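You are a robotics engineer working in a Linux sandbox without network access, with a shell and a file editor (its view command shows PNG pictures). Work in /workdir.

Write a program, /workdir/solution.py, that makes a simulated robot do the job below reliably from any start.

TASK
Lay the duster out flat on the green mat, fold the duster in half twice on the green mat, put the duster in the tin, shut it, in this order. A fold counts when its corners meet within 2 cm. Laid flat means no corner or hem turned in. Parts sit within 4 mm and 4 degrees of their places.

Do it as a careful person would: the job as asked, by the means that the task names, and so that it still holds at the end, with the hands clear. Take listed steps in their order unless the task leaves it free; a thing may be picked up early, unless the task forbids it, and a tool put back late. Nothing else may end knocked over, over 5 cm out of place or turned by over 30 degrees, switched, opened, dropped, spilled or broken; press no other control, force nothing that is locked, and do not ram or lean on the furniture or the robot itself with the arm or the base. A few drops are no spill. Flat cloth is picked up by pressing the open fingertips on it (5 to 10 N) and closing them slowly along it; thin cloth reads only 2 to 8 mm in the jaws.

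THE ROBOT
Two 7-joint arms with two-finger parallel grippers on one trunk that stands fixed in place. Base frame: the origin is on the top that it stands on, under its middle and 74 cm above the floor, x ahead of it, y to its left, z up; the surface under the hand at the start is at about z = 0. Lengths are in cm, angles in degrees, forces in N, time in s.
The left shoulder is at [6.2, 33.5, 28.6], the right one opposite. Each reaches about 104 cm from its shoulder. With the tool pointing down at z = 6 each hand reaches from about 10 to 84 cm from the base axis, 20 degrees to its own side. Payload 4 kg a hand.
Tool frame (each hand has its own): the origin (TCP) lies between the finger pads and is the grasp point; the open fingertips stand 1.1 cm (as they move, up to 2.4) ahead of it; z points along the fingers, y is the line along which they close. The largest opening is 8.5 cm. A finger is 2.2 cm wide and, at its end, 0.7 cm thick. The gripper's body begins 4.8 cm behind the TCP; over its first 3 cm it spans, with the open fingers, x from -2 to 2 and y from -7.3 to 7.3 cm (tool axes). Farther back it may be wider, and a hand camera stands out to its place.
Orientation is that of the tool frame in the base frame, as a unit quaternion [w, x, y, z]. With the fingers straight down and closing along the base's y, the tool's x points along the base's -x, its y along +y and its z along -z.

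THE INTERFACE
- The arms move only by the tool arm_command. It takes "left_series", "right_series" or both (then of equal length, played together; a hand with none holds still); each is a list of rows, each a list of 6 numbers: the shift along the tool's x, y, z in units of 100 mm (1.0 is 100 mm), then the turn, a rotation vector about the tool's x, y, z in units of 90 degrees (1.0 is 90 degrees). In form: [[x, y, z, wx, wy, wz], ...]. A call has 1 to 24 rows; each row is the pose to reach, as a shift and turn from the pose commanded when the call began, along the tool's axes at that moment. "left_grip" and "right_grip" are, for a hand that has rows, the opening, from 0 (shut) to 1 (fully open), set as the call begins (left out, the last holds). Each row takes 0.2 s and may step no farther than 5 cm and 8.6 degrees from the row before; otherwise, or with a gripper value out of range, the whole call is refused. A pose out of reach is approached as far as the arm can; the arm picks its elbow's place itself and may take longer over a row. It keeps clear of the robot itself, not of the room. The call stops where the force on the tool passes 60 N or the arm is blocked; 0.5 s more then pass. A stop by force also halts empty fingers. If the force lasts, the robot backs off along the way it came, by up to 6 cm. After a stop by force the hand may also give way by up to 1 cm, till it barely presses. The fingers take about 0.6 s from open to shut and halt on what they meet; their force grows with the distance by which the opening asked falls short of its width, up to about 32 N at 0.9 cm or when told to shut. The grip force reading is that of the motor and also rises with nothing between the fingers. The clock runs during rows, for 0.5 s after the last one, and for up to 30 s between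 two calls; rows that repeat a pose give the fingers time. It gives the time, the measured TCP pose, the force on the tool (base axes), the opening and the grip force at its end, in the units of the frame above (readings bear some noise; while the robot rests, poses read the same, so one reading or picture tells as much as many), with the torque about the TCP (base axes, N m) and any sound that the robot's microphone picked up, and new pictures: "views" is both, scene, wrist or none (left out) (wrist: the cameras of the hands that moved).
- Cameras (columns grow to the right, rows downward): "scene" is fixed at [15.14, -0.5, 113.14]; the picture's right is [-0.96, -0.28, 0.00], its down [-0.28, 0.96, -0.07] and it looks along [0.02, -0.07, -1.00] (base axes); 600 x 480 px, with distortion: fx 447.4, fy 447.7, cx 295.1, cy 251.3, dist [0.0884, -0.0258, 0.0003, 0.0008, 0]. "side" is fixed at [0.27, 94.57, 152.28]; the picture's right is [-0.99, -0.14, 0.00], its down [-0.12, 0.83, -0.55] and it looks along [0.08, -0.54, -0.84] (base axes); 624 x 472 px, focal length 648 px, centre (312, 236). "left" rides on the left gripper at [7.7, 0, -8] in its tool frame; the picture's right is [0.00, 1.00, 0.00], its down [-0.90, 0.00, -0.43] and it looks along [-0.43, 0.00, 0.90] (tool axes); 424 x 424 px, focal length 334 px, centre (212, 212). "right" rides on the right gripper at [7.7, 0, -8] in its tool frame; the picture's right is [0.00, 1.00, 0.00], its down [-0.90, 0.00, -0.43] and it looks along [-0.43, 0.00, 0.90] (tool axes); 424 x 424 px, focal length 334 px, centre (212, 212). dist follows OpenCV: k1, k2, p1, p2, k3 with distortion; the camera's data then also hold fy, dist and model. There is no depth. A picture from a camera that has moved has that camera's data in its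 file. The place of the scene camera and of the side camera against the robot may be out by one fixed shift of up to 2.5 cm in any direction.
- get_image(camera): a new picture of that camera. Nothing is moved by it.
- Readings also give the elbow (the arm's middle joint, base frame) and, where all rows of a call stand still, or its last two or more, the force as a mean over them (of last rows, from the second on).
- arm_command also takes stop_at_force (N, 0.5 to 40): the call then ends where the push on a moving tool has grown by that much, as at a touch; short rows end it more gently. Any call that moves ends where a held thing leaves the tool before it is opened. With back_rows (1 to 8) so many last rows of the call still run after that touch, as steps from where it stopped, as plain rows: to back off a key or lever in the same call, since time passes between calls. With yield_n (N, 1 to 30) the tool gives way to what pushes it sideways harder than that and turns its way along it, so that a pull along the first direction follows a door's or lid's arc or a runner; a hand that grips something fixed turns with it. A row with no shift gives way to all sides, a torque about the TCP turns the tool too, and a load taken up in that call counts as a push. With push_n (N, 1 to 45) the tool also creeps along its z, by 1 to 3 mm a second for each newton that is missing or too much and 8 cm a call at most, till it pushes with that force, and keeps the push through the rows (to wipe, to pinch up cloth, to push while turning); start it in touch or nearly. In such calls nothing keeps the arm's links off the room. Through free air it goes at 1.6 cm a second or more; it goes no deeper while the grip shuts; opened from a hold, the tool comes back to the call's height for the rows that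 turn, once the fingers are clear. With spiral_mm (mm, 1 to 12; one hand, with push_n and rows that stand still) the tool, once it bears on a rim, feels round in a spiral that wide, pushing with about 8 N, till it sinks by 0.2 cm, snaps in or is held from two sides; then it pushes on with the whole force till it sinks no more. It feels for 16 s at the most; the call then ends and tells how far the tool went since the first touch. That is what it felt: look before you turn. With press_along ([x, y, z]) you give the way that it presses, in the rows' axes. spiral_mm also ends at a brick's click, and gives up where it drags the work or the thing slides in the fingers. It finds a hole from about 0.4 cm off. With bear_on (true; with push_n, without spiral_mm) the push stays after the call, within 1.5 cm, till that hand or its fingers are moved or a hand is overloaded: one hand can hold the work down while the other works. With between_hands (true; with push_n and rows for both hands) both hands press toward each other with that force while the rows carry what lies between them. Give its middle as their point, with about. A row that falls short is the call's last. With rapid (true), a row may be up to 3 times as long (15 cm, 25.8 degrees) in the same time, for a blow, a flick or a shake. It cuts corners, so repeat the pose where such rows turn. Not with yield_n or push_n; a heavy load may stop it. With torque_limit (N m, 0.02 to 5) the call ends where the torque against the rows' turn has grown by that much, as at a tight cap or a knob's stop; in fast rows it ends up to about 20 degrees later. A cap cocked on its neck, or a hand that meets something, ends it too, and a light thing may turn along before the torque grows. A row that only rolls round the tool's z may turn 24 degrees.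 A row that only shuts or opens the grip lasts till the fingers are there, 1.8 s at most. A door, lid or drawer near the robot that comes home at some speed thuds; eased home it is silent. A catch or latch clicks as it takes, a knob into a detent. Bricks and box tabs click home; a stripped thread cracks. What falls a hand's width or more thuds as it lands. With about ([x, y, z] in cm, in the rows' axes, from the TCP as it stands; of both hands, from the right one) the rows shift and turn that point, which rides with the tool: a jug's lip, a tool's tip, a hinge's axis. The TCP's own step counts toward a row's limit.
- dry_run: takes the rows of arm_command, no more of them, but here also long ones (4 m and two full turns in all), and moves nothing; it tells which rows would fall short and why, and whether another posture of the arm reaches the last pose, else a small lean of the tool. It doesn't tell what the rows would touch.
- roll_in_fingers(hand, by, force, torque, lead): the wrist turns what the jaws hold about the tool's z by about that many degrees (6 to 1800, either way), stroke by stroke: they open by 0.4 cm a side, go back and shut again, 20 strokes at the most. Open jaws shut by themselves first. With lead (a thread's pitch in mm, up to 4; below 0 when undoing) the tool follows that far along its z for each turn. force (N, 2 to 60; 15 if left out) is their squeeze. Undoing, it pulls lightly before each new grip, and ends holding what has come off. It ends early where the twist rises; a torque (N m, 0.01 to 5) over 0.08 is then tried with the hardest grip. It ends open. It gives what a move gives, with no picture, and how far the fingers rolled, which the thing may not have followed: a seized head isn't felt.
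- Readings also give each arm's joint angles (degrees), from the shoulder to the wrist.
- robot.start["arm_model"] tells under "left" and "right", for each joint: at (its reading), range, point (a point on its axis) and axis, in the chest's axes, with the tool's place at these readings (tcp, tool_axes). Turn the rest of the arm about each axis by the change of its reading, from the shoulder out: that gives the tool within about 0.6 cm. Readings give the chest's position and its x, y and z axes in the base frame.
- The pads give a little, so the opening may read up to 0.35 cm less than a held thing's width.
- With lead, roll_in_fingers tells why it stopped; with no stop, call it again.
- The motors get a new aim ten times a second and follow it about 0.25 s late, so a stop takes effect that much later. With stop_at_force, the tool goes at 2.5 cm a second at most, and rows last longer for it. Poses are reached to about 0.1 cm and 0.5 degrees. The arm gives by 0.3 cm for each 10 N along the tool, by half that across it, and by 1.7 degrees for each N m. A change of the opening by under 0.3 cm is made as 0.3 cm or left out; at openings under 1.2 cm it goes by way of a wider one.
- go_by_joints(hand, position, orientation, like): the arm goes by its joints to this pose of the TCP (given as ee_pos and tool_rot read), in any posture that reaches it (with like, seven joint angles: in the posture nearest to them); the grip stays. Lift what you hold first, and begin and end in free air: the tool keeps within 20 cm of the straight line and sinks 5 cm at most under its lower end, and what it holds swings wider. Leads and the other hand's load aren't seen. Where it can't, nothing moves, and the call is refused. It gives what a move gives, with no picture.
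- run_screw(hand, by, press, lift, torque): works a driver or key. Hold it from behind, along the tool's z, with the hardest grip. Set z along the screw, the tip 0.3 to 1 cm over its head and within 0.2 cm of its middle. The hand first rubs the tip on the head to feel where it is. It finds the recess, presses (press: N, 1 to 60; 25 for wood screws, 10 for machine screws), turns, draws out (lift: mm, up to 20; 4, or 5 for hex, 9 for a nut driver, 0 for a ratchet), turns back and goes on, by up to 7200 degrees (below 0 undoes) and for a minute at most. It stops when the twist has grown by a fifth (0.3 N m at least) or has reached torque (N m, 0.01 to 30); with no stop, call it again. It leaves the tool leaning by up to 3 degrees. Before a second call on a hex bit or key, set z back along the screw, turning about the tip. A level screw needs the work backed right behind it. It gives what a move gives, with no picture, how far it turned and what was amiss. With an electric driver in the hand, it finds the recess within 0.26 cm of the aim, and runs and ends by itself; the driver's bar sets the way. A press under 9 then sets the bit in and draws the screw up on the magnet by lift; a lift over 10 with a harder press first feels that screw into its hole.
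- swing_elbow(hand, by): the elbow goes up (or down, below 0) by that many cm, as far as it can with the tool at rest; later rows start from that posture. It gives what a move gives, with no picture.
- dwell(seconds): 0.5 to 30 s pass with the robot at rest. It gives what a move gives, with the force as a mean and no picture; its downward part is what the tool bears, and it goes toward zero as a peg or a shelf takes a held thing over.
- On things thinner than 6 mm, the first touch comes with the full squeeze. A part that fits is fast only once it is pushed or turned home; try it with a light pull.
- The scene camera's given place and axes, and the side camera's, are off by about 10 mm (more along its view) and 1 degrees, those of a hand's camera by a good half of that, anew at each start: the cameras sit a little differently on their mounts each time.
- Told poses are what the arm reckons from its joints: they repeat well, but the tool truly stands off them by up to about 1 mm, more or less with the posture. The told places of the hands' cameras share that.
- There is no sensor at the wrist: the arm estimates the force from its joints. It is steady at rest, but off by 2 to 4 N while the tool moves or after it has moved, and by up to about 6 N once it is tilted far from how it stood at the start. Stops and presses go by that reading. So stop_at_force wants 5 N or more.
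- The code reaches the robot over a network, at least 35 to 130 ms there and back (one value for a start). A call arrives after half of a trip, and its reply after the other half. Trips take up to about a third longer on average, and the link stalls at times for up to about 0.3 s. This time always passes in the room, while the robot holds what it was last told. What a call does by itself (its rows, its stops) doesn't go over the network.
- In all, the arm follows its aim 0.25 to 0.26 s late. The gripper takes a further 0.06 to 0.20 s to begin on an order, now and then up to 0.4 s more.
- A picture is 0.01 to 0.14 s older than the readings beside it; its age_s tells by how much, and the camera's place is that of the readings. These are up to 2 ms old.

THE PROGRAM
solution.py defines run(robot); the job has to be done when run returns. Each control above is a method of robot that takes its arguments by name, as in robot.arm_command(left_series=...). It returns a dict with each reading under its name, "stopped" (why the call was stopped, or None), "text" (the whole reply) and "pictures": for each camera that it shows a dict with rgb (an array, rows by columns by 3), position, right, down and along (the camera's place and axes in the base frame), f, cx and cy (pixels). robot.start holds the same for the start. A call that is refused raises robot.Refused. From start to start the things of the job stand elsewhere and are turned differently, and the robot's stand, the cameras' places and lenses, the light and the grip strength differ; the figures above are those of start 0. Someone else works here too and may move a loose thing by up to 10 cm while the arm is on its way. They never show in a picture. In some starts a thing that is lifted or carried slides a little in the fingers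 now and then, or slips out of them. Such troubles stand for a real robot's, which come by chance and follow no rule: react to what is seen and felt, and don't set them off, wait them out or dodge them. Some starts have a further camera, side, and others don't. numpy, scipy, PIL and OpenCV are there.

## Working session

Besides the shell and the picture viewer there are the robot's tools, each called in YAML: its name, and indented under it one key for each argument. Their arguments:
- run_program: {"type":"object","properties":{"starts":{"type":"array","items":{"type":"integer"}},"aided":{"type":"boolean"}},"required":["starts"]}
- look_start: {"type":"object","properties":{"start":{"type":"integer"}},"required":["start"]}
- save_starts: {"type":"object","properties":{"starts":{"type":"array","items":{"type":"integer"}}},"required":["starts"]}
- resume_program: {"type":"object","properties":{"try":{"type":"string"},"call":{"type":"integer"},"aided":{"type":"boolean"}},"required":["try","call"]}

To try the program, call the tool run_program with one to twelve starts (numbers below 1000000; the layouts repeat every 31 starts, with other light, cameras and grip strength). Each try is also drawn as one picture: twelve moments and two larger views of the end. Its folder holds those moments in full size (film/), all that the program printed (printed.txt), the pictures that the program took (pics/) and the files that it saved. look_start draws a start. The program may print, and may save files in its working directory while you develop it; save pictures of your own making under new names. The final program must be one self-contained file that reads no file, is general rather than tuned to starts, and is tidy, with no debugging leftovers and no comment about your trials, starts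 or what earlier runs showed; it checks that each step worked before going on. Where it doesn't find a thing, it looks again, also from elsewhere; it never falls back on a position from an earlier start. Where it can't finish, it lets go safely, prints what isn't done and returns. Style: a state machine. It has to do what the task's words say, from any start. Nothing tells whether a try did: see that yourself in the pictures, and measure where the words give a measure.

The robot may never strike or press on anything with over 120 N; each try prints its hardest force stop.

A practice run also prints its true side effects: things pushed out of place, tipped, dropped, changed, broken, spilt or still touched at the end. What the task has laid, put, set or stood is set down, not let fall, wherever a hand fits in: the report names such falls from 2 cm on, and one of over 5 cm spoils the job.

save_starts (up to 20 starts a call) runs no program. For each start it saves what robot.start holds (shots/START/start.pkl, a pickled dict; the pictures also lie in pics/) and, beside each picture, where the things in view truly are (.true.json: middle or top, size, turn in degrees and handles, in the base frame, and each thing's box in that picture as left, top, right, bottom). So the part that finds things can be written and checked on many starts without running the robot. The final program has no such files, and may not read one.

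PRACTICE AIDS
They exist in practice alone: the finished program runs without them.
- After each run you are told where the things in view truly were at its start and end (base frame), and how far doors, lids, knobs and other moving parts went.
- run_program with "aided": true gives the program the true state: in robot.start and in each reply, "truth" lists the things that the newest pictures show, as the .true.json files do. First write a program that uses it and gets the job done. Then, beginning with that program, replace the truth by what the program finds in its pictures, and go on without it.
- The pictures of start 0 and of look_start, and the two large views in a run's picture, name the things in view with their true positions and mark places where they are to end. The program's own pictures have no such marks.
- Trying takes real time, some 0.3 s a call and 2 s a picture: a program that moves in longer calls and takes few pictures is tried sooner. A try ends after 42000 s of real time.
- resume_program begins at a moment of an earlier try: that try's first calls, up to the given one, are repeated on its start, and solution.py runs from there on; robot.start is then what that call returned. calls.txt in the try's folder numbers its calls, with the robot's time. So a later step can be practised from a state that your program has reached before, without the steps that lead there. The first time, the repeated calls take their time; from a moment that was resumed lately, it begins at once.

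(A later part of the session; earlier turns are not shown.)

```bash
cd /workdir; cat dev/scene.py dev/spy.py dev/x3.py dev/st4.py; cat tr.py c.py t18.py sl.py
```

```text
# ---------------------------------------------------------------- the things

PARK = {"left": pose((20, 62), 26, 60), "right": pose((46, -36), 24, 0)}
ROOM = [Rect((115, 0), 0, (100, 400), 200), Rect((0, -111), 0, (400, 100), 200), Rect((50, 92), 0, (28, 100), 32)]
SEARCH = np.array([(36, -20), (42, 4), (30, -40), (18, -14), (24, 18)], float)
TIN_SIDE, TIN_HEIGHT, TIN_WALL = 18.6, 5.0, 0.5
LID_HEIGHT = 1.5


class Scene:
    """Finds the things and keeps where they were last seen."""

    def __init__(self, arms, eyes):
        self.arms, self.eyes = arms, eyes
        self.mat = self.tin = self.lid = self.duster = None
        self.mind()

    def mind(self, *boxes):
        """Sets which boxes the arms keep clear of, besides the room."""
        self.arms.boxes = ROOM + list(boxes)

    def park(self, hand):
        if dist(self.arms.where(hand)[:3], PARK[hand][:3]) > 2:
            self.arms.travel(hand, unwound(hand, PARK[hand]))

    def overview(self, colour, least):
        """A colour's largest patch on the work top, from the fixed camera, if need be with the arms aside."""
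        for aside in ((), HANDS):
            for hand in aside:
                self.park(hand)
            chart = Chart([self.eyes.snap("scene")], colour, (25, -10), 48, 0.5).keep_largest(2.0)
            if chart.area > least:
                return chart
        return None

    def find_mat(self):
        """Finds the mat, and by it how the hand cameras sit on their mounts."""
        seen = self.overview("green", 700)
        if seen is None:
            raise Trouble("the mat is not in sight")
        rough = bounding(seen.rim, 0.2)
        corner = max(rough.corners(), key=lambda c: c[0] - c[1])
        near = corner + (rough.centre - corner) * 0.35
        views = {"left": ((near, 32, 8, -140), (near, 26, 8, 50), (rough.centre, 56, 18, -40)),
                 "right": ((rough.centre, 56, 18, 70), (near, 26, 8, -30), (near, 32, 8, 170))}
        sights = []
        for hand, places in views.items():
            self.park(OTHER[hand])
            sights += [(hand, self.eyes.look(hand, *place)) for place in places]
        wide = Chart([sights[2][1], sights[3][1]], "green", rough.centre, 35, 0.4).keep_largest(1.5)
        if wide.area < 700:
            raise Trouble("the mat is not in sight")
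        mat, fixes = calibrate(sights, bounding(wide.rim, 0.2))
        self.mat = mat.facing(0)
        self.eyes.fixes.update(fixes)

    def find_boxes(self):
        """Finds the tin and its lid, from as many places as that takes."""
        self.park("left")
        sights = []
        for place in SEARCH:
            sights.append(self.eyes.look("right", place, 62, 20))
            found = {knob: square for square, knob in find_squares(sights, TIN_SIDE, (30, -15), 45, 0.45)}
            if len(found) == 2:
                self.tin, self.lid = fit_box(sights, found[False], TIN_HEIGHT)[0], fit_box(sights, found[True], LID_HEIGHT)[0]
                return self.mind(self.tin, self.lid)
        raise Trouble("the tin and its lid are not both in sight")

    def measure(self, box):
        """Looks closely at a box that was seen before, and follows it if it has been moved."""
        self.park("left")
        for turn in (None, None, 120):
            sight = self.eyes.look("right", box.centre, 32 + box.top, 12, turn and self.arms.where("right")[3] + turn)
            before = box.centre
            if self.follow(box, [sight]) > 0.6 and dist(box.centre, before) < 4:
                return sight
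        self.tin = self.lid = None
        raise Trouble("the tin or its lid is not where it was")

    @staticmethod
    def follow(box, sights):
        """Fits a box's place to sights; gives the share of its outline that they bear out."""
        guesses = [box] + [square for square, _ in find_squares(sights, TIN_SIDE, box.centre, 13, 0.15)[:1]]
        fit, share = max((fit_box(sights, guess, box.top) for guess in guesses), key=lambda f: f[1])
        if share > 0.25:
            box.centre, box.yaw = fit.centre, nearest(fit.yaw, box.yaw, 90)
        return share

    def find_duster(self):
        """The duster's outline, from as many places as it takes to see nearly all of it."""
        if self.duster is None:
            seen = self.overview("yellow", 40)
            self.duster = SEARCH[0] if seen is None else seen.rim.mean(0)
        hand = "left" if self.duster[1] < -8 and self.duster[0] < 25 else "right"
        self.park(OTHER[hand])
        sights, places = [], list(SEARCH)
        while len(sights) < 3 and places:
            yaw = self.arms.where(hand)[3] + 110 if sights else None
            sights.append(self.eyes.look(hand, self.duster, 48, 16, yaw))
            outline = Outline(sights, self.duster, 30)
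            if outline.area < 60:
                sights, self.duster = [], places.pop(0)
                continue
            self.duster = outline.centre
            if outline.open.mean() > 0.95:
                break
        if not sights:
            self.duster = None
            raise Trouble("the duster is not in sight")
        return outline

    def support(self, xy):
        """The height of what cloth lies on at a place."""
        return self.lid.top if self.lid.outside(xy) < 1 else 0.0


import pickle as _pk, time as _tm
class Spy:
    def __init__(s,r):
        s._r=r; s.start=r.start; s.Refused=r.Refused; s.n=0; s.t0=_tm.time(); s.f=open('log.txt','w'); s.truth={}; s._keep(r.start)
    def note(s,*a): s.f.write(' '.join(map(str,a))+'\n'); s.f.flush()
    def _keep(s,r):
        for t in r.get('truth',[]) or []: s.truth[t['name']]=t if 'centre' in t else s.truth.get(t['name'],t)
        if r.get('pictures'):
            d=dict(r); d['pictures']={c:dict(p,rgb=cv2.imencode('.png',p['rgb'])[1]) for c,p in r['pictures'].items()}
            _pk.dump(d,open(f'r{s.n:03d}.pkl','wb'))
            for t in r.get('truth',[]) or []:
                if t['name'][:3]=='tin' and 'centre' in t: s.note('    B',t['name'],t['centre'],t['yaw'],t['tilt'])
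                if t['name']=='duster': s.note('    T',t['own_corners'],'top',t['top_z'],'open',t['lies_open'],{k:v for k,v in t.items() if k not in('name','own_corners','top_z','lies_open','corners','box','centre')} or '')
    def __getattr__(s,name):
        def f(**k):
            s.n+=1
            try: r=getattr(s._r,name)(**k)
            except s.Refused as e: s.note(s.n,name,'REFUSED',e); raise
            o={a:b for a,b in k.items() if not a.endswith('series') and a not in('press_along','orientation','like') and b!='none'}
            s.note(s.n,name[:4],f"t={r.get('time')} real={_tm.time()-s.t0:.0f}",o,(r.get('stopped') or '')[:110], r['text'][:300] if name=='dry_run' else [l for l in r['text'].split('\n') if 'reach' in l or not l.startswith(('time','left','right','chest')) and 'stopped' not in l] or '')
            for h in HANDS:
                if (h+'_series' in k or k.get('hand')==h) and h+'_ee_pos' in r:
                    s.note('   ',h[0],r[h+'_ee_pos'],'F',r[h+'_wrist_force'],*(('M',r[h+'_wrist_torque']) if 'push_n' in k else ()),'w',r[h+'_grip_width'],r[h+'_finger_force'],'q',[round(x) for x in r[h+'_joint angles']],'e',[round(x) for x in r[h+'_elbow']])
            s._keep(r)
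            return r
        return f

import os, sys, traceback, builtins
ROBOT=None; VIEWS=not os.environ.get('V')
def startno(): return int(os.getcwd().split('start')[-1])
def note(*a): ROBOT.note(*a)
def print(*a): builtins.print(*a); note('PRINT',*a)
def fmt(v):
    if isinstance(v,Rect): return f'R({v.centre.round(2).tolist()} {v.yaw:.1f} {v.size.round(1).tolist()} t{v.top:.1f})'
    if isinstance(v,Tip): return f'Tip({v.place.round(1).tolist()} {v.inward:.0f} q{v.quality:.2f})'
    if isinstance(v,Outline): return f'Outline(a{v.area/784:.3f} open{v.open.mean() if len(v.open) else 0:.2f} {fmt(v.tips)})'
    if isinstance(v,Pair): return f'Pair(c{v.cost:.1f} along{v.along:.0f} {fmt(v.tips)} {fmt(v.poses)})'
    if isinstance(v,np.ndarray): return str(v.round(1).tolist())
    if isinstance(v,(list,tuple)): return '['+' '.join(fmt(x) for x in v)+']'
    if isinstance(v,dict): return '{'+' '.join(f'{k}:{fmt(x)}' for k,x in v.items())+'}'
    if isinstance(v,(float,np.floating)): return f'{v:.2f}'
    if isinstance(v,(str,int,bool,np.bool_,type(None))): return str(v)
    return '.'
def watch(owner,name,before=False):
    f=globals()[name] if owner is None else getattr(owner,name)
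    def g(*a,**k):
        if before: note('>>',name,fmt([x for x in a if not isinstance(x,Outline)]))
        r=f(*a,**k)
        if not before: note('==',name,fmt([x for x in a if not isinstance(x,Outline)]),'->',fmt(r))
        return r
    if owner is None: globals()[name]=g
    else: setattr(owner,name,staticmethod(g) if isinstance(owner.__dict__[name],staticmethod) else g)
_play=Arms.play
def play(self,rows,*a,**k):
    m=self.margin(rows)
    if len(m)>6 or m.min()<1: self.robot.note('  margin',m.min().round(1),'at',m.argmin(),'of',len(m),{h:np.round(r[-1]).tolist() for h,r in rows.items()})
    if m.min()<0.5 and os.environ.get('V'):
        for i in range(len(m)):
            if m[i]<0.5: builtins.print(self.robot.n+1,i,m[i].round(1),[(h[0],rows[h][i].round().astype(int).tolist(),float(clearance(h,rows[h][i],self.boxes).round(1)[0]),int(joint_margin(h,rows[h][i])[0])) for h in rows])
    if (len(rows)==2 or LIMIT.get('look') and self.holds(next(iter(rows)))) and not a and 'views' not in k and 'push_n' not in k and VIEWS: k['views']='both'
    return _play(self,rows,*a,**k)
Arms.play=play
def dump(job,state):
    sc=job.scene
    _pk.dump(dict(state=state,gains=job.eyes.gains,fixes=job.eyes.fixes,shut=job.arms.shut,duster=sc.duster,
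        rects={k:getattr(sc,k) and vars(getattr(sc,k)) for k in('mat','tin','lid')},
        home=job.tin_home and vars(job.tin_home),job={k:v for k,v in vars(job).items() if isinstance(v,(int,bool))}),open(f'state{job.robot.n:03d}.pk','wb'))
def load(job,path):
    d=_pk.load(open(path,'rb')); sc=job.scene
    job.eyes.gains,job.eyes.fixes,job.arms.shut,sc.duster=d['gains'],d['fixes'],d['shut'],d['duster']
    for k,v in d['rects'].items(): setattr(sc,k,v and Rect(**v))
    vars(job).update(d['job']); job.tin_home=d['home'] and Rect(**d['home']); sc.mind(sc.tin,sc.lid); dump(job,d['state']); return d['state']
class Enough(BaseException): pass
LIMIT=dict(t=900,real=4500)
def staged(name):
    f=getattr(Job,name)
    def g(self):
        if self.arms.reading['time']-self.robot.start['time']>LIMIT['t'] or _tm.time()-self.robot.t0>LIMIT['real']: raise Enough
        note('STATE',name,'after call',self.robot.n,'t',self.arms.reading['time']); dump(self,name)
        if os.environ.get('V'): builtins.print('STATE',name,self.robot.n,self.arms.reading['time'])
        return f(self)
    setattr(Job,name,g)
for _n in LEFT_TO_DO: staged(_n)
for _o,_n in ((Outline,'misfit'),(Outline,'flaws'),(Outline,'differs'),(Scene,'follow'),(Scene,'find_duster'),(Spreader,'plan_lay'),(Hands,'hover'),(Arms,'pinch'),
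              (None,'free_place'),(None,'lies_in_tin'),(None,'put_lid_on'),(None,'seat_lid'),(None,'resting_place')): watch(_o,_n)
for _o,_n in ((Spreader,'drag'),(Spreader,'lay'),(Spreader,'tug'),(Spreader,'smooth'),(Spreader,'place'),(Spreader,'trail'),(Pair,'take'),(Pair,'stretch'),(Pair,'release'),(Hands,'take'),(Hands,'scoop'),(None,'move_tin'),(Job,'let_go')): watch(_o,_n,True)
def begin(robot):
    global ROBOT
    ROBOT=Spy(robot); return Job(ROBOT)
def guarded(f,*a):
    try: f(*a)
    except Enough: print('ENOUGH')
    except Exception: print(traceback.format_exc())
def run(robot): guarded(begin(robot).run)

STARTS=[int(s) for s in '8 26 13 3 0 6 7 9 10 12 14 18'.split()]
def idx(): return STARTS.index(startno()) if startno() in STARTS else startno()%12
LIMIT.update(t=700,real=4300)
_take_packet=take_packet
def take_packet(hands,outline,packet):
    global AT_PACKET,SCOOP_BACK,SCOOP_IN
    k=idx()%3; note('>> S%d'%k)
    if k<2:
        w=[5.2,6.2][k]; AT_PACKET=AT_PACKET._replace(opening=w,depth=w/2-.9); return _take_packet(hands,outline,packet)
    keep=SCOOP_BACK,SCOOP_IN; SCOOP_BACK,SCOOP_IN=1.6,.33
    try: hands.scoop(outline,outline.rim_toward(packet.centre,packet.yaw)+.3*unit(packet.yaw-90),packet.yaw+180,[6.0,7.0][idx()//3%2])
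    finally: SCOOP_BACK,SCOOP_IN=keep
    note('== pinch -> scooped'); return SCOOP_DEPTH
_p2=Arms.play
def play2(self,rows,*a,**k):
    if LIMIT.get('look') and VIEWS and not a and 'views' not in k and list(rows)==['right'] and rows['right'][-1][2]<8 and 'push_n' not in k and LIMIT['look']>1: k['views']='wrist'
    return _p2(self,rows,*a,**k)
Arms.play=play2
def looking(name):
    f=getattr(Job,name)
    def g(self):
        LIMIT['look']=2
        try: return f(self)
        finally: LIMIT['look']=0
    setattr(Job,name,g)
looking('fold_twice'); looking('stow')
def start_over(self): print('START OVER'); raise Enough
Job.start_over=start_over
if os.environ.get('V')=='2':
    def run(robot):
        job=begin(robot); job.find_things(); job.make_room(); job.scene.duster=np.array([24,15.]); job.fold_twice(); job.scene.duster=np.array([24,22.])
        job.robot._r.poly=Rect((24.7,22),0,14.2).corners(); job.put_back(); job.stow()
# tr.py STATE run... : corner track from a state on
import sys,re
for run in sys.argv[2:]:
    print(run); on=False; last=None; hand=''
    for l in open(f'runs/{run}/log.txt'):
        if l.startswith('STATE'): 
            if on: print('  ',l.strip())
            on=l.split()[1] in sys.argv[1].split(',')
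        m=re.match(r'(\d+) \w+ t=',l)
        if m: n=m[1]; hand=''
        if re.match(r'    [lr] \[',l): hand+=' '+l.strip()[0]+re.search(r'\[.*?\]',l)[0].replace(',','')+' w'+l.split(' w ')[1].split()[0]
        if on and l.startswith('    T'):
            t=l.strip()[2:].replace(',','').split(' open')[0]
            if t!=last: print('  ',n,t,hand)
            last=t
        if on and l.startswith(('== pinch','PRINT','>> V','>> S')): print('  ',l.strip()[:3],l.strip()[-22:])
# c.py cols size run n[cam] ... : crop of the scene picture round the duster (or raw wrist with l/r/w)
import sys;from ld import *
cols,H=int(sys.argv[1]),int(sys.argv[2]);ims=[];C=dict(l='left',r='right',s='scene',d='side')
for a in sys.argv[3:]:
    if '_' in a: run=a;continue
    n=int(a.rstrip('lrsdw')); d=ld(run,n); P=d['pictures']
    for c in a.lstrip('0123456789') or 's':
        name=C.get(c) or [k for k in P if k in('left','right')][0]
        if name not in P: ims.append(np.zeros((H,H,3),np.uint8)); continue
        p=P[name]; im=p['rgb'][:,:,::-1]
        if c in 'sd':
            t=[t for t in d['truth'] if t['name']=='duster']; x=np.array(t[0]['centre'] if t else [24,15,0])-p['position']; v=np.array([p['right'],p['down'],p['along']])@x
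            u=(int(p['cx']+p['f']*v[0]/v[2]),int(p['cy']+p['f']*v[1]/v[2])); im=cv2.getRectSubPix(np.ascontiguousarray(im),(150,150),u)
        im=np.uint8(255*(cv2.resize(im,(H,H),interpolation=cv2.INTER_AREA if H<im.shape[0] else cv2.INTER_CUBIC)/255.)**.8)
        cv2.putText(im,f'{run[:3]}.{run[9:]} {n}{c}',(3,14),0,.5,(0,0,255),1);ims.append(im)
while len(ims)%cols: ims.append(0*ims[0])
cv2.imwrite('/workdir/m.png',np.vstack([np.hstack(ims[i:i+cols]) for i in range(0,len(ims),cols)]))
import sys,glob,re,ast,numpy as np,itertools
for d in sorted(glob.glob(f'runs/{sys.argv[1]}_start*'),key=lambda s:int(s.split('start')[-1])):
    L=open(d+'/log.txt').read().split('\n'); out=[]; T=None; st=None; pend=False
    for l in L:
        if l.startswith('STATE'): st=l.split()[1]; n=l.split()[4]; pend=True
        if l.startswith('    T'):
            T=np.array(ast.literal_eval(l[6:l.index(' top')])); op=float(l.split('open ')[1].split()[0]); top=float(l.split('top ')[1].split()[0])
            if pend and st in('fold_twice','check_folds','check_tin'):
                pend=False
                D=np.linalg.norm(T[:,None]-T,axis=-1)
                if st=='fold_twice': 
                    s=np.sort(D[np.triu_indices(4,1)])[:2]; out.append(f'f1@{n} {s.round(1)}')
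                else: out.append(f'{st}@{n} max{D.max():.1f} xy{np.linalg.norm((T[:,None]-T)[...,:2],axis=-1).max():.1f} z{T[:,2].tolist()} top{top}')
        if l.startswith('STATE fold_once'): out.append(f'flat@{n} {op} z{T[:,2].tolist()}')
        if l.startswith('== tilt_onto'): out.append('   tilt '+l.split('->')[1])
        if l.startswith(('>> S','>> V')) : out.append(l[3:])
        if l.startswith('== pinch') and st in('fold_twice','stow'): out.append('   pinch '+l.split('->')[1]+' w'+w)
        if re.match(r'    [lr] \[',l): w=l.split(' w ')[1].split()[0]
        if l.startswith('PRINT') and 'ENOUGH' not in l: out.append(l)
    print(d); print('  '+'\n  '.join(out))
import re,sys,glob,os
args=[]
for run in sys.argv[1:]:
    L=open(f'runs/{run}/log.txt').read().split('\n'); n=0; k=0
    for i,l in enumerate(L):
        m=re.match(r'(\d+) \w+ t=',l)
        if m: n=int(m[1])
        if l.startswith('>> V2'): on=l[6:]; st=1
        if l.startswith('== pinch [') and l.endswith('True') and 'left' in l and globals().get('st'):
            st=0; args+=[run,f'{n+2}r',f'{n+3}r']; print(run,on,n)
os.system('python3 c.py 6 280 '+' '.join(args))
```

```bash
cd /workdir; python3 t18.py 038 | head -170; diff dev_037/arms.py dev/arms.py; cat dev_037/tri.py
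```

```text
runs/038_start0
  flat@99 0.97 z[0.3, 0.8, 1.1, 1.2]
  f1@126 [0.5 0.9]
     pinch  True w0.24
  check_folds@161 max4.3 xy4.2 z[1.6, 0.6, 1.6, 1.1] top2.8
  S1
     pinch  True w0.96
  check_tin@201 max2.3 xy2.3 z[0.8, 0.5, 0.7, 0.6] top2.7
runs/038_start3
  flat@98 0.98 z[0.3, 0.3, 1.0, 0.3]
  f1@125 [0.5 1.2]
     pinch  True w0.2
  check_folds@160 max1.6 xy1.6 z[0.9, 1.2, 0.7, 0.3] top1.9
  S0
     pinch  True w1.04
  check_tin@197 max1.5 xy1.4 z[1.2, 1.6, 1.0, 0.7] top2.0
  check_tin@213 max1.6 xy1.5 z[1.2, 1.6, 1.0, 0.7] top2.0
runs/038_start6
  flat@132 0.99 z[0.3, 1.0, 1.0, 0.3]
  f1@159 [0.5 1. ]
     pinch  False w0.0
     pinch  False w0.0
     pinch  False w0.0
  PRINT fold_twice: the duster does not come into the fingers
  f1@213 [0.4 1. ]
  PRINT START OVER
runs/038_start7
  flat@99 0.98 z[0.3, 0.3, 0.7, 0.3]
  f1@126 [0.1 0.5]
     pinch  True w0.16
  check_folds@161 max1.6 xy1.6 z[1.0, 1.1, 0.5, 0.3] top2.8
  S0
     pinch  True w0.97
  check_tin@198 max2.5 xy2.5 z[1.0, 1.1, 0.9, 0.6] top2.5
runs/038_start8
  flat@134 0.98 z[0.3, 1.1, 1.2, 1.7]
  f1@161 [0.8 1.7]
     pinch  False w0.0
     pinch  True w0.14
  check_folds@209 max2.5 xy2.5 z[1.1, 0.8, 1.2, 0.3] top2.1
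  S0
     pinch  True w1.04
  check_tin@246 max2.7 xy2.5 z[1.6, 1.8, 1.4, 0.8] top2.9
runs/038_start9
  flat@99 0.97 z[0.3, 0.7, 1.0, 1.3]
  f1@126 [0.7 1.2]
     pinch  True w0.19
  PRINT fold_twice: the duster slipped out of the fingers
  f1@161 [1.3 4.1]
  PRINT START OVER
runs/038_start10
  flat@109 0.98 z[0.7, 0.3, 1.0, 0.4]
  f1@136 [0.3 0.8]
     pinch  True w0.21
  check_folds@171 max2.0 xy1.5 z[1.8, 1.7, 0.6, 0.5] top2.3
  S2
     pinch  True w0.25
     pinch  scooped w2.39
  check_tin@219 max1.6 xy1.3 z[1.9, 2.0, 0.9, 0.7] top2.4
runs/038_start12
  flat@112 0.98 z[0.3, 1.0, 1.0, 0.3]
  f1@139 [0.4 0.8]
     pinch  True w0.15
  check_folds@174 max1.9 xy1.8 z[0.9, 0.8, 0.6, 0.5] top2.1
  S0
     pinch  True w0.95
  check_tin@212 max2.7 xy2.6 z[1.1, 0.9, 0.9, 0.6] top2.5
runs/038_start13
  flat@202 0.98 z[0.3, 1.8, 0.8, 0.5]
  f1@230 [0.5 0.7]
     pinch  False w0.0
     pinch  False w0.0
     pinch  False w0.0
  PRINT fold_twice: the duster does not come into the fingers
  f1@285 [0.7 0.7]
  PRINT START OVER
runs/038_start14
  flat@101 0.98 z[0.3, 0.3, 0.9, 0.3]
  f1@128 [0.2 1. ]
     pinch  True w0.21
  check_folds@163 max1.3 xy1.3 z[0.8, 0.7, 0.6, 0.3] top2.1
  S1
     pinch  True w0.59
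  check_tin@203 max1.2 xy1.2 z[1.2, 1.2, 0.9, 0.7] top2.9
runs/038_start18
  flat@122 0.98 z[1.2, 1.0, 1.0, 0.9]
  f1@149 [0.9 1.1]
     pinch  True w0.16
  check_folds@184 max3.4 xy2.2 z[3.1, 0.3, 0.4, 0.3] top3.1
  S2
     pinch  True w0.19
     pinch  scooped w2.4
  check_tin@231 max4.3 xy4.3 z[0.7, 0.5, 0.5, 0.5] top4.0
  check_tin@245 max4.3 xy4.3 z[0.7, 0.5, 0.5, 0.5] top4.0
runs/038_start26
  flat@101 0.97 z[0.3, 0.3, 0.9, 0.3]
  f1@128 [0.2 0.7]
     pinch  True w0.2
  PRINT fold_twice: the duster's edge does not come between the fingers
  f1@165 [0.5 0.8]
  PRINT START OVER
8a9
> PIN_LEAD = 0.25
137,152d137
<     def tilt_onto_mat(self, hand, across, push):
<         """Tilts a hand whose one finger bears on layers till the other, beside them, just stands on the mat."""
<         def tilt():
<             return -self.where(hand)[4:] @ across
< 
<         def tilt_to(angle):
<             rows = self.trace({hand: self.where(hand) + pose((0, 0), 0, 0, tilt() - angle, heading(across))}, turn=4)[hand]
<             self.press(hand, [*rows, rows[-1], rows[-1]], push)
< 
<         half = self.width(hand) / 2
<         layers = self.where(hand)[2] + half * np.radians(tilt())
<         tilt_to(np.degrees(0.55 / half))
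<         layers -= self.where(hand)[2] - (half + FINGER) * np.radians(tilt())
<         tilt_to(np.degrees(np.clip(layers, 0.15, 1.0) / (2 * half + FINGER - 0.4)))
<         return layers
< 
158,165c143
<         zero, across, widths = self.bear_on(hand, p, opening, push), np.zeros(2), [1.4]
<         if inward is not None:
<             across = unit(p[3] + 90) * np.sign(unit(p[3] + 90) @ unit(inward))
<             self.tilt_onto_mat(hand, across, zero + push)
<         if inward is not None or opening > 5:
<             widths = np.linspace(opening, 1.4, round(opening + 0.6))[1:]
<         for width, force in [(width, push) for width in widths] + [(0.5, 4)]:
<             shift = across * (self.width(hand) - max(width, 0.8)) / 2
---
>         def close(width, force, shift):
167c145,153
<         self.press(hand, [self.where(hand) + pose(0.15 * unit(p[3]), 0, 0)] * 3, zero + 3, grip={hand: 0})
---
> 
>         zero, across, stages = self.bear_on(hand, p, opening, push), np.zeros(2), 1
>         if inward is not None:
>             across, stages = unit(inward), round((opening - 1.4) / 0.7)
>             close(opening, push, PIN_LEAD * across)
>         for width in np.linspace(opening, 1.4, stages + 1)[1:]:
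>             close(width, push, across * (opening - 1.4) / stages / 2)
>         close(0.5, 4, 0.3 * across)
>         close(0, 3, 0.15 * unit(p[3]))

STARTS=[int(s) for s in '0 1 2 3 4 5 7 21 14 9 19 6 8 10 12 13 16 17 18 20 22 24 25 26'.split()]
def idx(): return STARTS.index(startno()) if startno() in STARTS else startno()%12
LIMIT.update(t=480,real=2400)
V='wrist' if VIEWS else 'none'; VB='both' if VIEWS else 'none'
def drawn_back(w): return 5.715-np.sqrt(5.715**2-max(w/2-.66,0)**2)
def edge_on(corner,yaw,inward,w,tilt,lean=0):
    R=Rot.from_rotvec(np.r_[unit(inward+90),0]*tilt,degrees=True)*Rot.from_rotvec(np.r_[unit(inward),0]*lean,degrees=True)
    b=R.apply([0,0,1]); P=corner-drawn_back(w)*b+w/2*R.apply(np.r_[unit(inward),0])
    p=pose(P,P[2],0,np.degrees(np.arccos(min(b[2],1))),heading(b))
    p[3]=nearest(heading(lean_matrix(p[None])[0].T@R.apply(np.r_[unit(yaw),0])),yaw); return p
FLAT=[False]
_tom=Arms.tilt_onto_mat
def tom(self,hand,across,push):
    if not FLAT[0]: return _tom(self,hand,across,push)
Arms.tilt_onto_mat=tom
def pinch31(self, hand, p, opening, push, inward=None, layers=0.33):
    def tilt(width): return pose((0, 0), 0, 0, -np.degrees(layers / (width + FINGER)), heading(across))
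    across = unit(p[3] + 90) * np.sign(unit(p[3] + 90) @ unit(inward))
    zero = self.bear_on(hand, p + tilt(opening), opening, push)
    for width in np.linspace(opening, 1.4, 5)[1:]:
        row = self.where(hand) + pose(across * (self.width(hand) - width) / 2, 0, 0) + tilt(width) - tilt(self.width(hand))
        self.press(hand, [row] * 3, zero + push, grip={hand: width})
    self.press(hand, [self.where(hand)] * 3, zero + 4, grip={hand: 0.5})
    self.press(hand, [self.where(hand) + pose(0.15 * unit(p[3]), 0, 0)] * 3, zero + 3, grip={hand: 0})
    self.hold([hand], 1); self.move({hand: self.where(hand) + 0.6 * UP}); note('== pinch ->',self.holds(hand))
    return self.holds(hand)
def scoop(job,outline,strip,back,H,style,G,xo,first,tilt=45):
    hands,arms=job.hands,job.arms; note('>> V2',back,H,style,G,xo,first)
    way=nearest(strip.yaw,0,180)+90; u,c=unit(way),unit(way-90); W=5.5; XL=13
    edge,far=(outline.rim_toward(strip.centre,way+t)+xo*c for t in(180,0))
    yaw=unwound('right',pose(edge,1,way-90))[3]
    def B(d,z,w=W,t=-tilt): return edge_on(np.r_[edge+d*u,z],yaw,way,w,t,XL)
    tip=Tip(outline.rim_toward(edge+back*u,way-90),way+90,0); P=[Pinch(1.1,3.6,7.5,90,0,.01),Pinch(.8,3.0,6,90,0,.01),Pinch(1.3,3.0,6.5,90)][style]
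    p=unwound('left',np.r_[tip.place-P.depth*c,.6,way,12*u+6*c])
    arms.travel('right',B(-10,7,t=-25),grip={'right':W})
    FLAT[0]=True; hands.take('left',p,tip,P,outline); FLAT[0]=False
    p=arms.where('left')
    up=[p+np.r_[-s*s*.25*H*c+s*s*.24*H*u,s*(H-p[2]),0,l*(8*u+16*c)] for s,l in((.3,.5),(.65,1),(1,1))]
    arms.move({'left':up},step=1.0,turn=4)
    arms.move({'right':[B(-5,2.5),B(-1.5,1.15)]},step=2,views=VB)
    arms.move({'right':B(G,1.15)},step=1.0,views=VB)
    def close(*ws):
        for w in ws: arms.play({'right':np.array([B(G,1.15,max(w,.3))]*3)},grip={'right':w},views=V if w==ws[-1] else 'none')
    close(*((4,2.5,1.2,0) if first else (4,2.5)))
    low=up[0].copy(); low[4:]=up[1][4:]
    arms.move({'left':[up[1],low]},step=1.0,turn=4)
    arms.hold(['left'],2,grip={'left':2.4}); arms.move({'left':[low+np.r_[c+u,2,0,0,0],low+np.r_[3*c+5*u,10,0,0,0]]})
    arms.hold(['right'],1,views=VB)
    if not first: close(1.2,0)
    note('== pinch -> scooped',arms.width('right'))
    job.scene.park('left')
    if arms.width('right')<.15:
        arms.play({'right':np.array([B(G,1.3,2.5)]*3)},grip={'right':2.5})
        arms.move({'right':[B(-2,1.5,2.5),B(-4,5,2.5,-35),B(-3,11,2.5,0)]},step=1.2); return False
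    a=edge+G*u; end=far-(G+.4)*u; span=dist(a,end)
    route=[edge_on(np.r_[a+s*(end-a),1.1+z*span],yaw,way,.3,t,XL) for s,z,t in((.03,.12,-tilt+6),(.18,.3,-25),(.5,.41,-5),(.75,.35,8),(.92,.2,12),(1,.05,13))]
    arms.move({'right':route[:3]},step=1.5,turn=5,views=VB); arms.move({'right':route[3:]},step=1.5,views=VB)
    arms.hold(['right'],3,grip={'right':3.4},views=VB)
    arms.move({'right':[pose(end+d*u,z,yaw,l,way) for d,z,l in((1.2,2.0,8),(2.7,1.6,2),(5.5,1.3,0))]},step=1.2,views=V)
    hands.lift('right'); job.scene.duster=strip.centre+7*u; job.side=way; return True
def vflip(job,outline,strip,off,opening,flop,dx,top):
    hands,arms=job.hands,job.arms; note('>> V1',off,opening,flop,dx,top); way=nearest(strip.yaw,0,180)-90; c=unit(way+90)
    P=Pinch(opening/2-.8,opening,9,90,0,.28); mid=strip.centre-off*c
    tip=Tip(outline.rim_toward(mid,way+180),way,0); end=outline.rim_toward(mid,way)-flop*unit(way)+dx*c
    hand='left'; p=hands.options(hand,tip,P,[(end,0)])[0][0]; job.scene.park(OTHER[hand])
    keep=Arms.pinch; Arms.pinch=pinch31
    try: hands.take(hand,p,tip,P,outline)
    finally: Arms.pinch=keep
    p=arms.where(hand); route=[pose(p[:2]+s*(end-p[:2]),min(z,top),p[3],l,way) for s,z,l in FLIP_PATH]
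    for part in(route[:2],route[2:4],route[4:]): hands.carry({hand:part},step=1.5,views=VB)
    arms.hold([hand],3,grip={hand:2.6},views=V)
    arms.glide({hand:[pose(end+d*unit(way),z,p[3],l,way) for d,z,l in FLIP_STROKE]},fixed_end=False,step=1.2)
    hands.lift(hand); job.scene.duster=strip.centre+7*unit(way); job.side=way; return True
def saddle(job,outline,strip,lean,land,slide,push):
    hands,arms,mat=job.hands,job.arms,job.scene.mat; note('>> V3',lean,land,slide,push)
    along=nearest(strip.yaw,0,180); u=unit(along); near,far=(outline.rim_toward(strip.centre,along+t) for t in(180,0))
    END=DRAPE_END+[0,-3]
    later={h:[(mat.at(*END+[0,s*5.5]),mat.yaw+90-along)] for h,s in zip(HANDS,(1,-1))}
    pair=Pair(hands,{'right':Tip(near,along,0),'left':Tip(far,along+180,0)},dict.fromkeys(HANDS,AT_HEM),later)
    yaw=nearest(along,pair.poses['right'][3],180); take=hands.take; r=np.radians(lean)
    def special(hand,p,tip,P,o):
        if hand=='left': return take(hand,p,tip,P,o)
        close=hands.hover(hand,pose(near+u,.5,yaw),3.6); seen=close.rim_toward(near+2*u,along+180); note('edge',near.round(2),seen.round(2))
        e=near+((seen-near)@u)*u; p=pose(e+(land+1.1*np.cos(r))*u,.4+1.1*np.sin(r),yaw,lean,along+180)
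        zero=arms.bear_on(hand,p,3.6,push); arms.hold([hand],1,views=V)
        if slide: arms.press(hand,[arms.where(hand)+pose(s*slide*u,0,0) for s in(.25,.5,.75,1,1)],zero+push,views=V)
        for w,f in((2.5,push),(1.4,push),(.5,4)): arms.press(hand,[arms.where(hand)]*3,zero+f,grip={hand:w},views=V)
        arms.press(hand,[arms.where(hand)+pose(.15*u,0,0)]*3,zero+3,grip={hand:0}); arms.hold([hand],1)
        arms.move({hand:arms.where(hand)+.6*UP},views=V); note('== pinch -> saddle',arms.width(hand))
        if not arms.holds(hand): raise Trouble('no saddle')
    hands.take=special; pair.apart=36-lean
    try: pair.take(outline)
    finally: del hands.take
    pair.apart=max(pair.apart,16)
    pair.go([(pair.middle,15,pair.along,0)]); pair.go([(mat.at(*END-[9,0]),15,mat.yaw+50,-5)])
    pair.go([(mat.at(*END-[b,0]),z+.3*(b==0),mat.yaw+90,-l) for b,z,l in DRAPE_PATH],step=2.0)
    pair.release(); job.scene.duster=mat.at(*END-[5,0]); job.side=180; return True
VAR=[(scoop,2,8.5,0,3,-1,1),(vflip,1.5,4.4,4.6,-.4,11),(saddle,28,-.2,1.0,7),(scoop,2,8.5,1,3,-1,1),(vflip,2.7,4.4,4.6,-.4,11),(saddle,28,.3,.6,7),
     (scoop,2,8.5,2,3,-1,1),(vflip,1.5,3.6,3.8,-.4,11),(saddle,22,0,1.3,7),(scoop,3.2,9,1,3,-1,1),(vflip,0,3.6,3.8,-.4,11),(scoop,2,7.5,1,3,-.5,1),
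     (scoop,2,8.5,1,3,-1,0),(vflip,1.5,4.4,4.6,-.4,7),(saddle,28,-.4,1.4,5),(scoop,3.2,9,0,3,-1,1),(vflip,0,4.4,4.6,-.4,11),(saddle,28,.3,0,7),
     (scoop,3.2,9,2,3,-1,1),(vflip,2.7,3.6,3.8,-.4,11),(saddle,22,-.2,1.0,9),(scoop,2,9.5,1,2.6,-1,1),(vflip,1.5,5.4,5.6,-.4,11),(scoop,2,7.5,2,3,-.5,0)]
def fold_twice(self):
    note('STATE fold_twice after call',self.robot.n); dump(self,'fold_twice'); f,*a=VAR[idx()]
    for k in range(2):
        o=self.scene.find_duster(); strip=self.folded_shape(o,SIDE)
        if strip is None and k==0: return self.start_over()
        LIMIT.update(t=self.arms.reading['time']+220,real=3500)
        if f(self,o,strip or o.fit((FOLDED,SIDE)),*a): break
        a=[2,9.5,0,3,-1,1]
    else: return 'done'
    return 'check_folds'
Job.fold_twice=fold_twice
def check_folds(self):
    note('STATE check_folds after call',self.robot.n); dump(self,'check_folds'); LIMIT['look']=1
    o=self.last=self.scene.find_duster(); self.folded_shape(o,FOLDED)
    if o.area>260: raise Enough
    return 'stow'
Job.check_folds=check_folds
def stow(self):
    note('STATE stow after call',self.robot.n); dump(self,'stow')
    global AT_PACKET
    k=2 if idx() in(0,9,15,4,16) else 1; w=[6.2,5.2,6.2,4.8][k]; AT_PACKET=AT_PACKET._replace(opening=w,depth=w/2-.9); note('>> S%d'%k)
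    o=self.last; f=o.fit((FOLDED,FOLDED))
    stow_packet(self.hands,o,f.facing([0,self.side+180,self.side,0][k]))
    return 'check_tin'
Job.stow=stow
def check_tin(self):
    note('STATE check_tin after call',self.robot.n); dump(self,'check_tin')
    lies_in_tin(self.scene.measure(self.scene.tin),self.scene.tin); raise Enough
Job.check_tin=check_tin
if os.environ.get('V'):
    def run(robot):
        job=begin(robot); job.find_things(); job.make_room(); job.scene.duster=np.array([24,15.]); job.fold_twice(); job.scene.duster=np.array([24,15.])
```

```bash
cd /workdir; python3 tr.py fold_twice,check_folds 038_start0 038_start14 038_start18 038_start8 | cut -c1-190; cat st.py; ls runs/038_start0 | tr '\n' ' ' | cut -c1-1200
```

```text
038_start0
   130 [[17.9 1.5 0.9] [18.0 1.2 1.3] [18.0 28.8 1.7] [18.4 28.1 1.2]] top 1.9  r[25.05 9.73 37.88] w8.48
   143 [[17.9 1.5 0.8] [17.7 1.4 1.3] [18.0 28.8 1.7] [18.4 28.1 1.2]] top 1.9  l[29.18 3.5 2.85] w0.24
   144 [[17.9 1.5 0.8] [17.7 1.4 1.3] [18.0 28.8 1.7] [18.4 28.1 1.2]] top 2.0  l[29.11 3.6 3.3] w0.24
   ==  0 7.50 180.12] -> True
   145 [[18.0 1.5 0.9] [17.9 1.4 1.3] [18.0 28.8 1.7] [18.4 28.1 1.2]] top 8.2  l[28.35 5.55 9.07] w0.24
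   146 [[18.0 1.5 0.9] [17.9 1.4 1.3] [18.0 28.8 1.7] [18.4 28.1 1.2]] top 8.1  r[23.75 0.37 4.51] w6.0
   147 [[18.0 1.5 0.9] [17.8 1.4 1.2] [18.0 28.8 1.7] [18.4 28.1 1.2]] top 8.1  r[23.8 4.73 4.55] w6.0
   148 [[18.0 1.6 1.0] [17.8 1.4 1.2] [18.0 28.8 1.7] [18.4 28.1 1.2]] top 8.1  r[23.99 4.05 4.09] w4.2
   149 [[18.0 1.5 1.0] [17.7 1.4 1.2] [18.0 28.8 1.7] [18.4 28.1 1.2]] top 8.1  r[23.88 3.19 3.62] w2.48
   150 [[17.9 1.7 1.2] [17.6 1.5 1.4] [18.0 28.8 1.7] [18.4 28.1 1.2]] top 3.9  l[29.64 3.98 4.8] w0.24
   151 [[17.9 1.7 1.2] [17.6 1.5 1.4] [18.0 28.8 1.7] [18.4 28.1 1.2]] top 3.5  l[29.55 4.04 4.78] w2.44
   153 [[17.9 1.6 1.1] [17.7 1.5 1.4] [18.0 28.8 1.7] [18.4 28.1 1.2]] top 3.3  r[23.93 2.79 3.21] w1.2
   154 [[17.8 1.8 1.3] [17.5 1.6 1.6] [18.0 28.8 1.7] [18.4 28.1 1.2]] top 3.3  r[23.94 2.46 2.75] w0.24
   158 [[17.3 25.5 3.7] [21.5 27.6 0.7] [18.0 28.8 1.7] [18.4 28.0 1.2]] top 4.6  r[23.87 25.99 4.35] w0.24
   159 [[17.7 27.2 3.7] [21.6 27.6 0.7] [18.0 28.8 1.7] [18.4 28.1 1.2]] top 4.3  r[23.89 25.98 4.33] w3.44
   160 [[17.3 28.0 1.6] [21.5 27.6 0.6] [18.1 28.8 1.6] [18.3 28.1 1.1]] top 2.8  r[23.38 30.87 3.63] w3.44
   STATE check_folds after call 161 t 343.4
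   STATE put_back after call 163 t 346.3
038_start14
   132 [[17.7 1.3 0.6] [17.8 1.3 0.8] [17.9 28.7 1.3] [17.9 28.7 0.3]] top 1.8  r[25.29 9.91 37.96] w8.5
   145 [[17.7 1.3 0.6] [17.5 1.4 0.8] [17.9 28.7 1.3] [17.9 28.7 0.3]] top 2.5  l[29.31 3.55 3.08] w0.45
   146 [[17.7 1.3 0.6] [17.6 1.4 0.8] [17.9 28.7 1.3] [17.9 28.7 0.3]] top 2.3  l[29.03 3.69 3.52] w0.21
   ==  0 7.50 179.53] -> True
   147 [[17.8 1.3 0.7] [17.7 1.3 0.8] [17.8 28.7 1.2] [17.9 28.7 0.3]] top 7.3  l[28.27 5.71 9.04] w0.21
   148 [[17.8 1.3 0.7] [17.7 1.3 0.8] [17.8 28.7 1.2] [17.9 28.7 0.3]] top 7.2  r[23.74 0.53 4.5] w6.05
   149 [[18.5 1.4 1.4] [18.1 1.5 1.5] [17.8 28.7 1.2] [17.9 28.7 0.3]] top 7.3  r[23.78 4.99 4.59] w6.05
   150 [[18.7 1.3 1.0] [18.2 1.3 1.2] [17.8 28.7 1.2] [17.9 28.7 0.3]] top 7.2  r[23.98 4.19 4.09] w4.23
   151 [[18.7 1.3 0.8] [18.1 1.3 0.9] [17.8 28.7 1.2] [17.9 28.7 0.3]] top 7.2  r[23.86 3.46 3.57] w2.52
   152 [[18.7 1.3 0.8] [18.1 1.4 0.9] [17.8 28.7 1.2] [17.9 28.7 0.3]] top 3.4  l[29.51 4.12 5.0] w0.21
   153 [[18.7 1.3 0.8] [18.1 1.3 0.9] [17.9 28.7 1.2] [17.9 28.7 0.3]] top 3.4  l[29.48 4.13 4.99] w2.42
   155 [[18.7 1.3 0.8] [18.0 1.4 0.7] [17.9 28.7 1.2] [17.9 28.7 0.3]] top 3.5  r[23.9 2.96 3.15] w1.23
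   156 [[18.9 1.3 0.6] [17.9 1.6 0.4] [17.9 28.7 1.2] [17.9 28.7 0.3]] top 3.3  r[23.95 2.65 2.85] w0.24
   160 [[18.8 27.0 2.2] [17.4 28.1 2.8] [17.8 28.8 0.8] [18.0 28.8 0.3]] top 4.9  r[24.0 25.94 4.31] w0.24
   161 [[19.4 26.1 3.9] [17.2 28.4 2.4] [17.8 28.8 0.7] [18.0 28.8 0.3]] top 4.2  r[23.97 25.94 4.29] w3.43
   162 [[17.7 27.6 0.8] [17.0 28.7 0.7] [17.8 28.8 0.6] [18.0 28.8 0.3]] top 2.1  r[23.69 30.89 3.52] w3.43
   STATE check_folds after call 163 t 348.5
   STATE put_back after call 165 t 351.4
038_start18
   153 [[17.7 1.5 0.3] [17.9 1.2 1.3] [17.8 28.9 1.2] [17.8 29.0 0.3]] top 1.8  r[25.1 10.02 37.79] w8.51
   166 [[17.7 1.5 0.3] [17.5 1.4 1.3] [17.8 28.9 1.2] [17.8 29.0 0.3]] top 2.0  l[29.37 3.66 3.0] w0.56
   167 [[17.7 1.5 0.3] [17.6 1.4 1.3] [17.8 28.9 1.2] [17.8 29.0 0.3]] top 1.9  l[29.29 3.82 3.57] w0.16
   ==  0 7.50 179.80] -> True
   168 [[18.0 1.4 0.3] [18.1 1.3 1.3] [17.8 28.9 1.2] [17.8 29.0 0.3]] top 7.1  l[28.43 5.81 8.95] w0.16
   169 [[18.0 1.4 0.3] [18.2 1.3 1.3] [17.8 28.9 1.2] [17.8 29.0 0.3]] top 7.1  r[23.92 0.49 4.54] w6.05
   170 [[19.0 1.7 0.3] [19.1 1.6 1.9] [17.8 28.9 1.2] [17.8 29.0 0.3]] top 7.1  r[23.75 4.99 4.48] w6.05
   171 [[19.1 1.7 0.3] [19.0 1.6 1.9] [17.8 28.9 1.2] [17.8 29.0 0.3]] top 7.1  r[24.04 4.15 4.15] w4.24
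   172 [[19.2 1.8 0.3] [19.5 1.9 3.1] [17.8 28.9 1.2] [17.8 29.0 0.3]] top 7.1  r[23.96 3.39 3.57] w2.37
   173 [[19.2 1.8 0.3] [19.3 1.8 2.7] [17.8 28.9 1.2] [17.8 29.0 0.3]] top 3.2  l[29.77 4.23 5.09] w0.16
   174 [[19.2 1.8 0.3] [19.3 1.8 2.7] [17.8 28.9 1.2] [17.8 29.0 0.3]] top 3.1  l[29.8 4.22 5.06] w2.4
   176 [[19.2 1.8 0.3] [19.7 1.7 2.2] [17.8 28.9 1.2] [17.8 29.0 0.3]] top 2.5  r[24.0 3.0 3.15] w1.12
   177 [[19.2 1.8 0.3] [20.6 1.5 3.2] [17.6 28.4 1.1] [17.8 28.8 0.3]] top 3.2  r[23.99 2.56 2.82] w0.35
   181 [[20.5 24.1 5.5] [20.6 26.5 5.4] [17.6 28.5 0.8] [17.8 28.8 0.3]] top 5.5  r[24.07 26.26 4.35] w0.35
   182 [[19.0 22.1 3.9] [19.9 29.6 2.4] [17.6 28.5 0.8] [17.8 28.8 0.3]] top 4.1  r[24.11 26.26 4.37] w3.44
   183 [[18.5 28.4 3.5] [18.2 30.6 0.3] [17.5 28.6 0.4] [17.7 28.8 0.3]] top 3.5  r[23.58 31.14 3.59] w3.44
   STATE check_folds after call 184 t 391.8
   186 [[18.6 28.7 3.1] [18.3 30.6 0.3] [17.5 28.5 0.4] [17.7 28.8 0.3]] top 3.1  r[19.73 20.7 37.77] w8.51
   STATE put_back after call 186 t 395.0
038_start8
   165 [[17.8 1.3 0.5] [18.0 1.3 1.3] [17.8 28.6 1.9] [17.3 28.8 0.3]] top 1.9  r[25.07 9.9 37.88] w8.53
   ==   7.50 181.55] -> False
   183 [[17.6 1.4 0.4] [17.4 1.6 1.3] [17.8 28.7 1.9] [17.3 28.8 0.3]] top 1.9  l[30.74 1.07 13.84] w3.6
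   193 [[17.6 1.3 0.5] [17.6 1.3 1.4] [18.3 28.5 1.8] [17.7 28.7 0.3]] top 2.4  l[28.9 3.56 2.94] w0.14
   194 [[17.6 1.3 0.5] [17.7 1.3 1.4] [18.3 28.5 1.8] [17.7 28.7 0.3]] top 2.8  l[28.8 3.79 3.35] w0.14
   ==  0 8.50 181.55] -> True
   195 [[18.2 1.2 0.6] [20.6 1.7 0.6] [18.3 28.5 1.8] [17.7 28.7 0.3]] top 7.9  l[27.96 5.78 9.02] w0.14
   196 [[18.3 1.2 0.7] [21.1 1.9 0.7] [18.3 28.5 1.8] [17.7 28.7 0.3]] top 7.8  r[24.04 0.24 4.49] w6.01
   197 [[18.2 1.2 0.6] [20.5 2.4 2.0] [18.3 28.5 1.8] [17.7 28.7 0.3]] top 7.2  r[23.97 4.48 4.5] w6.01
   198 [[18.2 1.2 0.6] [20.4 2.3 2.2] [18.3 28.5 1.8] [17.7 28.7 0.3]] top 7.1  r[24.01 4.28 4.13] w4.07
   199 [[18.3 1.3 0.7] [20.9 2.2 2.2] [18.2 28.5 1.8] [17.7 28.7 0.3]] top 7.1  r[24.1 3.26 3.63] w2.38
   200 [[18.0 1.3 1.0] [20.7 2.0 2.2] [18.2 28.5 1.8] [17.7 28.7 0.3]] top 3.9  l[29.31 4.25 4.87] w0.14
   201 [[18.0 1.3 0.9] [20.7 2.0 2.2] [18.2 28.5 1.8] [17.7 28.7 0.3]] top 3.4  l[29.34 4.27 4.89] w2.38
   203 [[18.0 1.3 1.0] [20.7 2.0 2.2] [18.2 28.5 1.8] [17.7 28.7 0.3]] top 3.1  r[24.12 2.84 3.14] w1.01
   204 [[17.9 1.4 1.3] [20.4 2.4 2.8] [18.2 28.5 1.8] [17.7 28.7 0.3]] top 3.1  r[24.11 2.49 2.8] w0.29
   206 [[16.7 26.8 3.4] [19.7 26.3 4.2] [18.3 28.5 1.9] [17.7 28.7 0.3]] top 4.5  r[23.35 26.02 4.31] w0.29
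   207 [[17.1 27.7 1.1] [19.2 28.0 2.1] [18.2 28.5 1.8] [17.7 28.7 0.3]] top 3.4  r[23.34 26.02 4.3] w3.35
   208 [[16.8 27.6 1.1] [19.2 28.3 0.8] [18.0 28.6 1.2] [17.7 28.7 0.3]] top 2.1  r[22.76 30.9 3.53] w3.35
   STATE check_folds after call 209 t 400.9
   STATE put_back after call 211 t 404.6
# st.py SIZE COLS run[:from-to] ...: top-down picture at each find_duster, labelled with what followed
from off import *
import pickle,os
size,cols=int(sys.argv[1]),int(sys.argv[2]); cx,cy,reach=map(float,os.environ.get('A','20,14,27').split(',')); ims=[]
for run in sys.argv[3:]:
    lo,hi=0,9999
    if ':' in run: run,r=run.split(':'); lo,hi=map(int,r.split('-'))
    st=pickle.load(open(sorted(glob.glob(f'runs/{run}/state*.pk'))[-1],'rb')); items=[]; n=0; pics=[]; last=None
    for l in open(f'runs/{run}/log.txt'):
        m=re.match(r'(\d+) \w+ t=',l)
        if m:
            n=int(m[1])
            if "'wrist'" in l: pics.append(n)
        if l.startswith('STATE'): pics=[]
        if l.startswith('== find_duster'): last=[pics[-1],[],re.search(r'Outline\((a\S+)',l)[1]]; items.append(last)
        if last and re.match(r'>> (drag|lay|tug|\w+)|STATE (fold|check|stow|put)|PRINT',l) and l.split()[1] not in('take','trail','stretch','release','let_go','move_tin'): last[1].append(l.split()[1][:8] if l[0]!='P' else '!')
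    for n,acts,area in items:
        if not lo<=n<=hi: continue
        d=ld(run,n); r=R0(); r.start=d; a=Arms(r); c=[k for k in d['pictures'] if k in HANDS][0]; p=d['pictures'][c]
        s=Sight(p,st['gains'][c],st['fixes'][c],((),()),a.width(c)); s.rgb=p['rgb']; t={t['name']:t for t in d.get('truth',[])}.get('duster')
        o=Outline([s],(cx,cy) if not t or t['centre'][1]>-8 else t['centre'][:2],reach); o.rim=o.rim[:0]
        ims.append(draw(s,o,t and np.array(t['own_corners']),f"{run[9:]}.{n} {t and t['lies_open']} {area} {' '.join(acts)}",size))
    if os.environ.get('R'):
        while len(ims)%cols: ims.append(0*ims[0])
show(ims,cols)
calls.txt film film.png log.txt pics printed.txt r000.pkl r002.pkl r004.pkl r007.pkl r009.pkl r014.pkl r016.pkl r019.pkl r021.pkl r023.pkl r032.pkl r033.pkl r037.pkl r039.pkl r055.pkl r058.pkl r069.pkl r078.pkl r079.pkl r081.pkl r083.pkl r084.pkl r085.pkl r086.pkl r089.pkl r092.pkl r099.pkl r101.pkl r113.pkl r122.pkl r124.pkl r125.pkl r126.pkl r130.pkl r131.pkl r133.pkl r143.pkl r144.pkl r145.pkl r146.pkl r147.pkl r148.pkl r149.pkl r150.pkl r151.pkl r153.pkl r154.pkl r158.pkl r159.pkl r160.pkl r163.pkl r166.pkl r175.pkl r177.pkl r179.pkl r180.pkl r181.pkl r193.pkl r194.pkl r195.pkl r196.pkl r197.pkl r198.pkl r199.pkl r200.pkl r203.pkl r205.pkl r215.pkl solution.py state000.pk state021.pk state030.pk state032.pk state051.pk state086.pk state097.pk state099.pk state126.pk state161.pk state163.pk state173.pk state175.pk state201.pk state203.pk 
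```

```bash
cd /workdir; python3 c.py 6 300 038_start0 145r 146r 147r 149r 154r 158r 038_start14 147r 148r 149r 151r 156r 160r 038_start18 168r 169r 170r 172r 177r 181r 038_start8 195r 196r 197r 199r 204r 206r 2>&1 | tail -3
```

```text
(no output)
```

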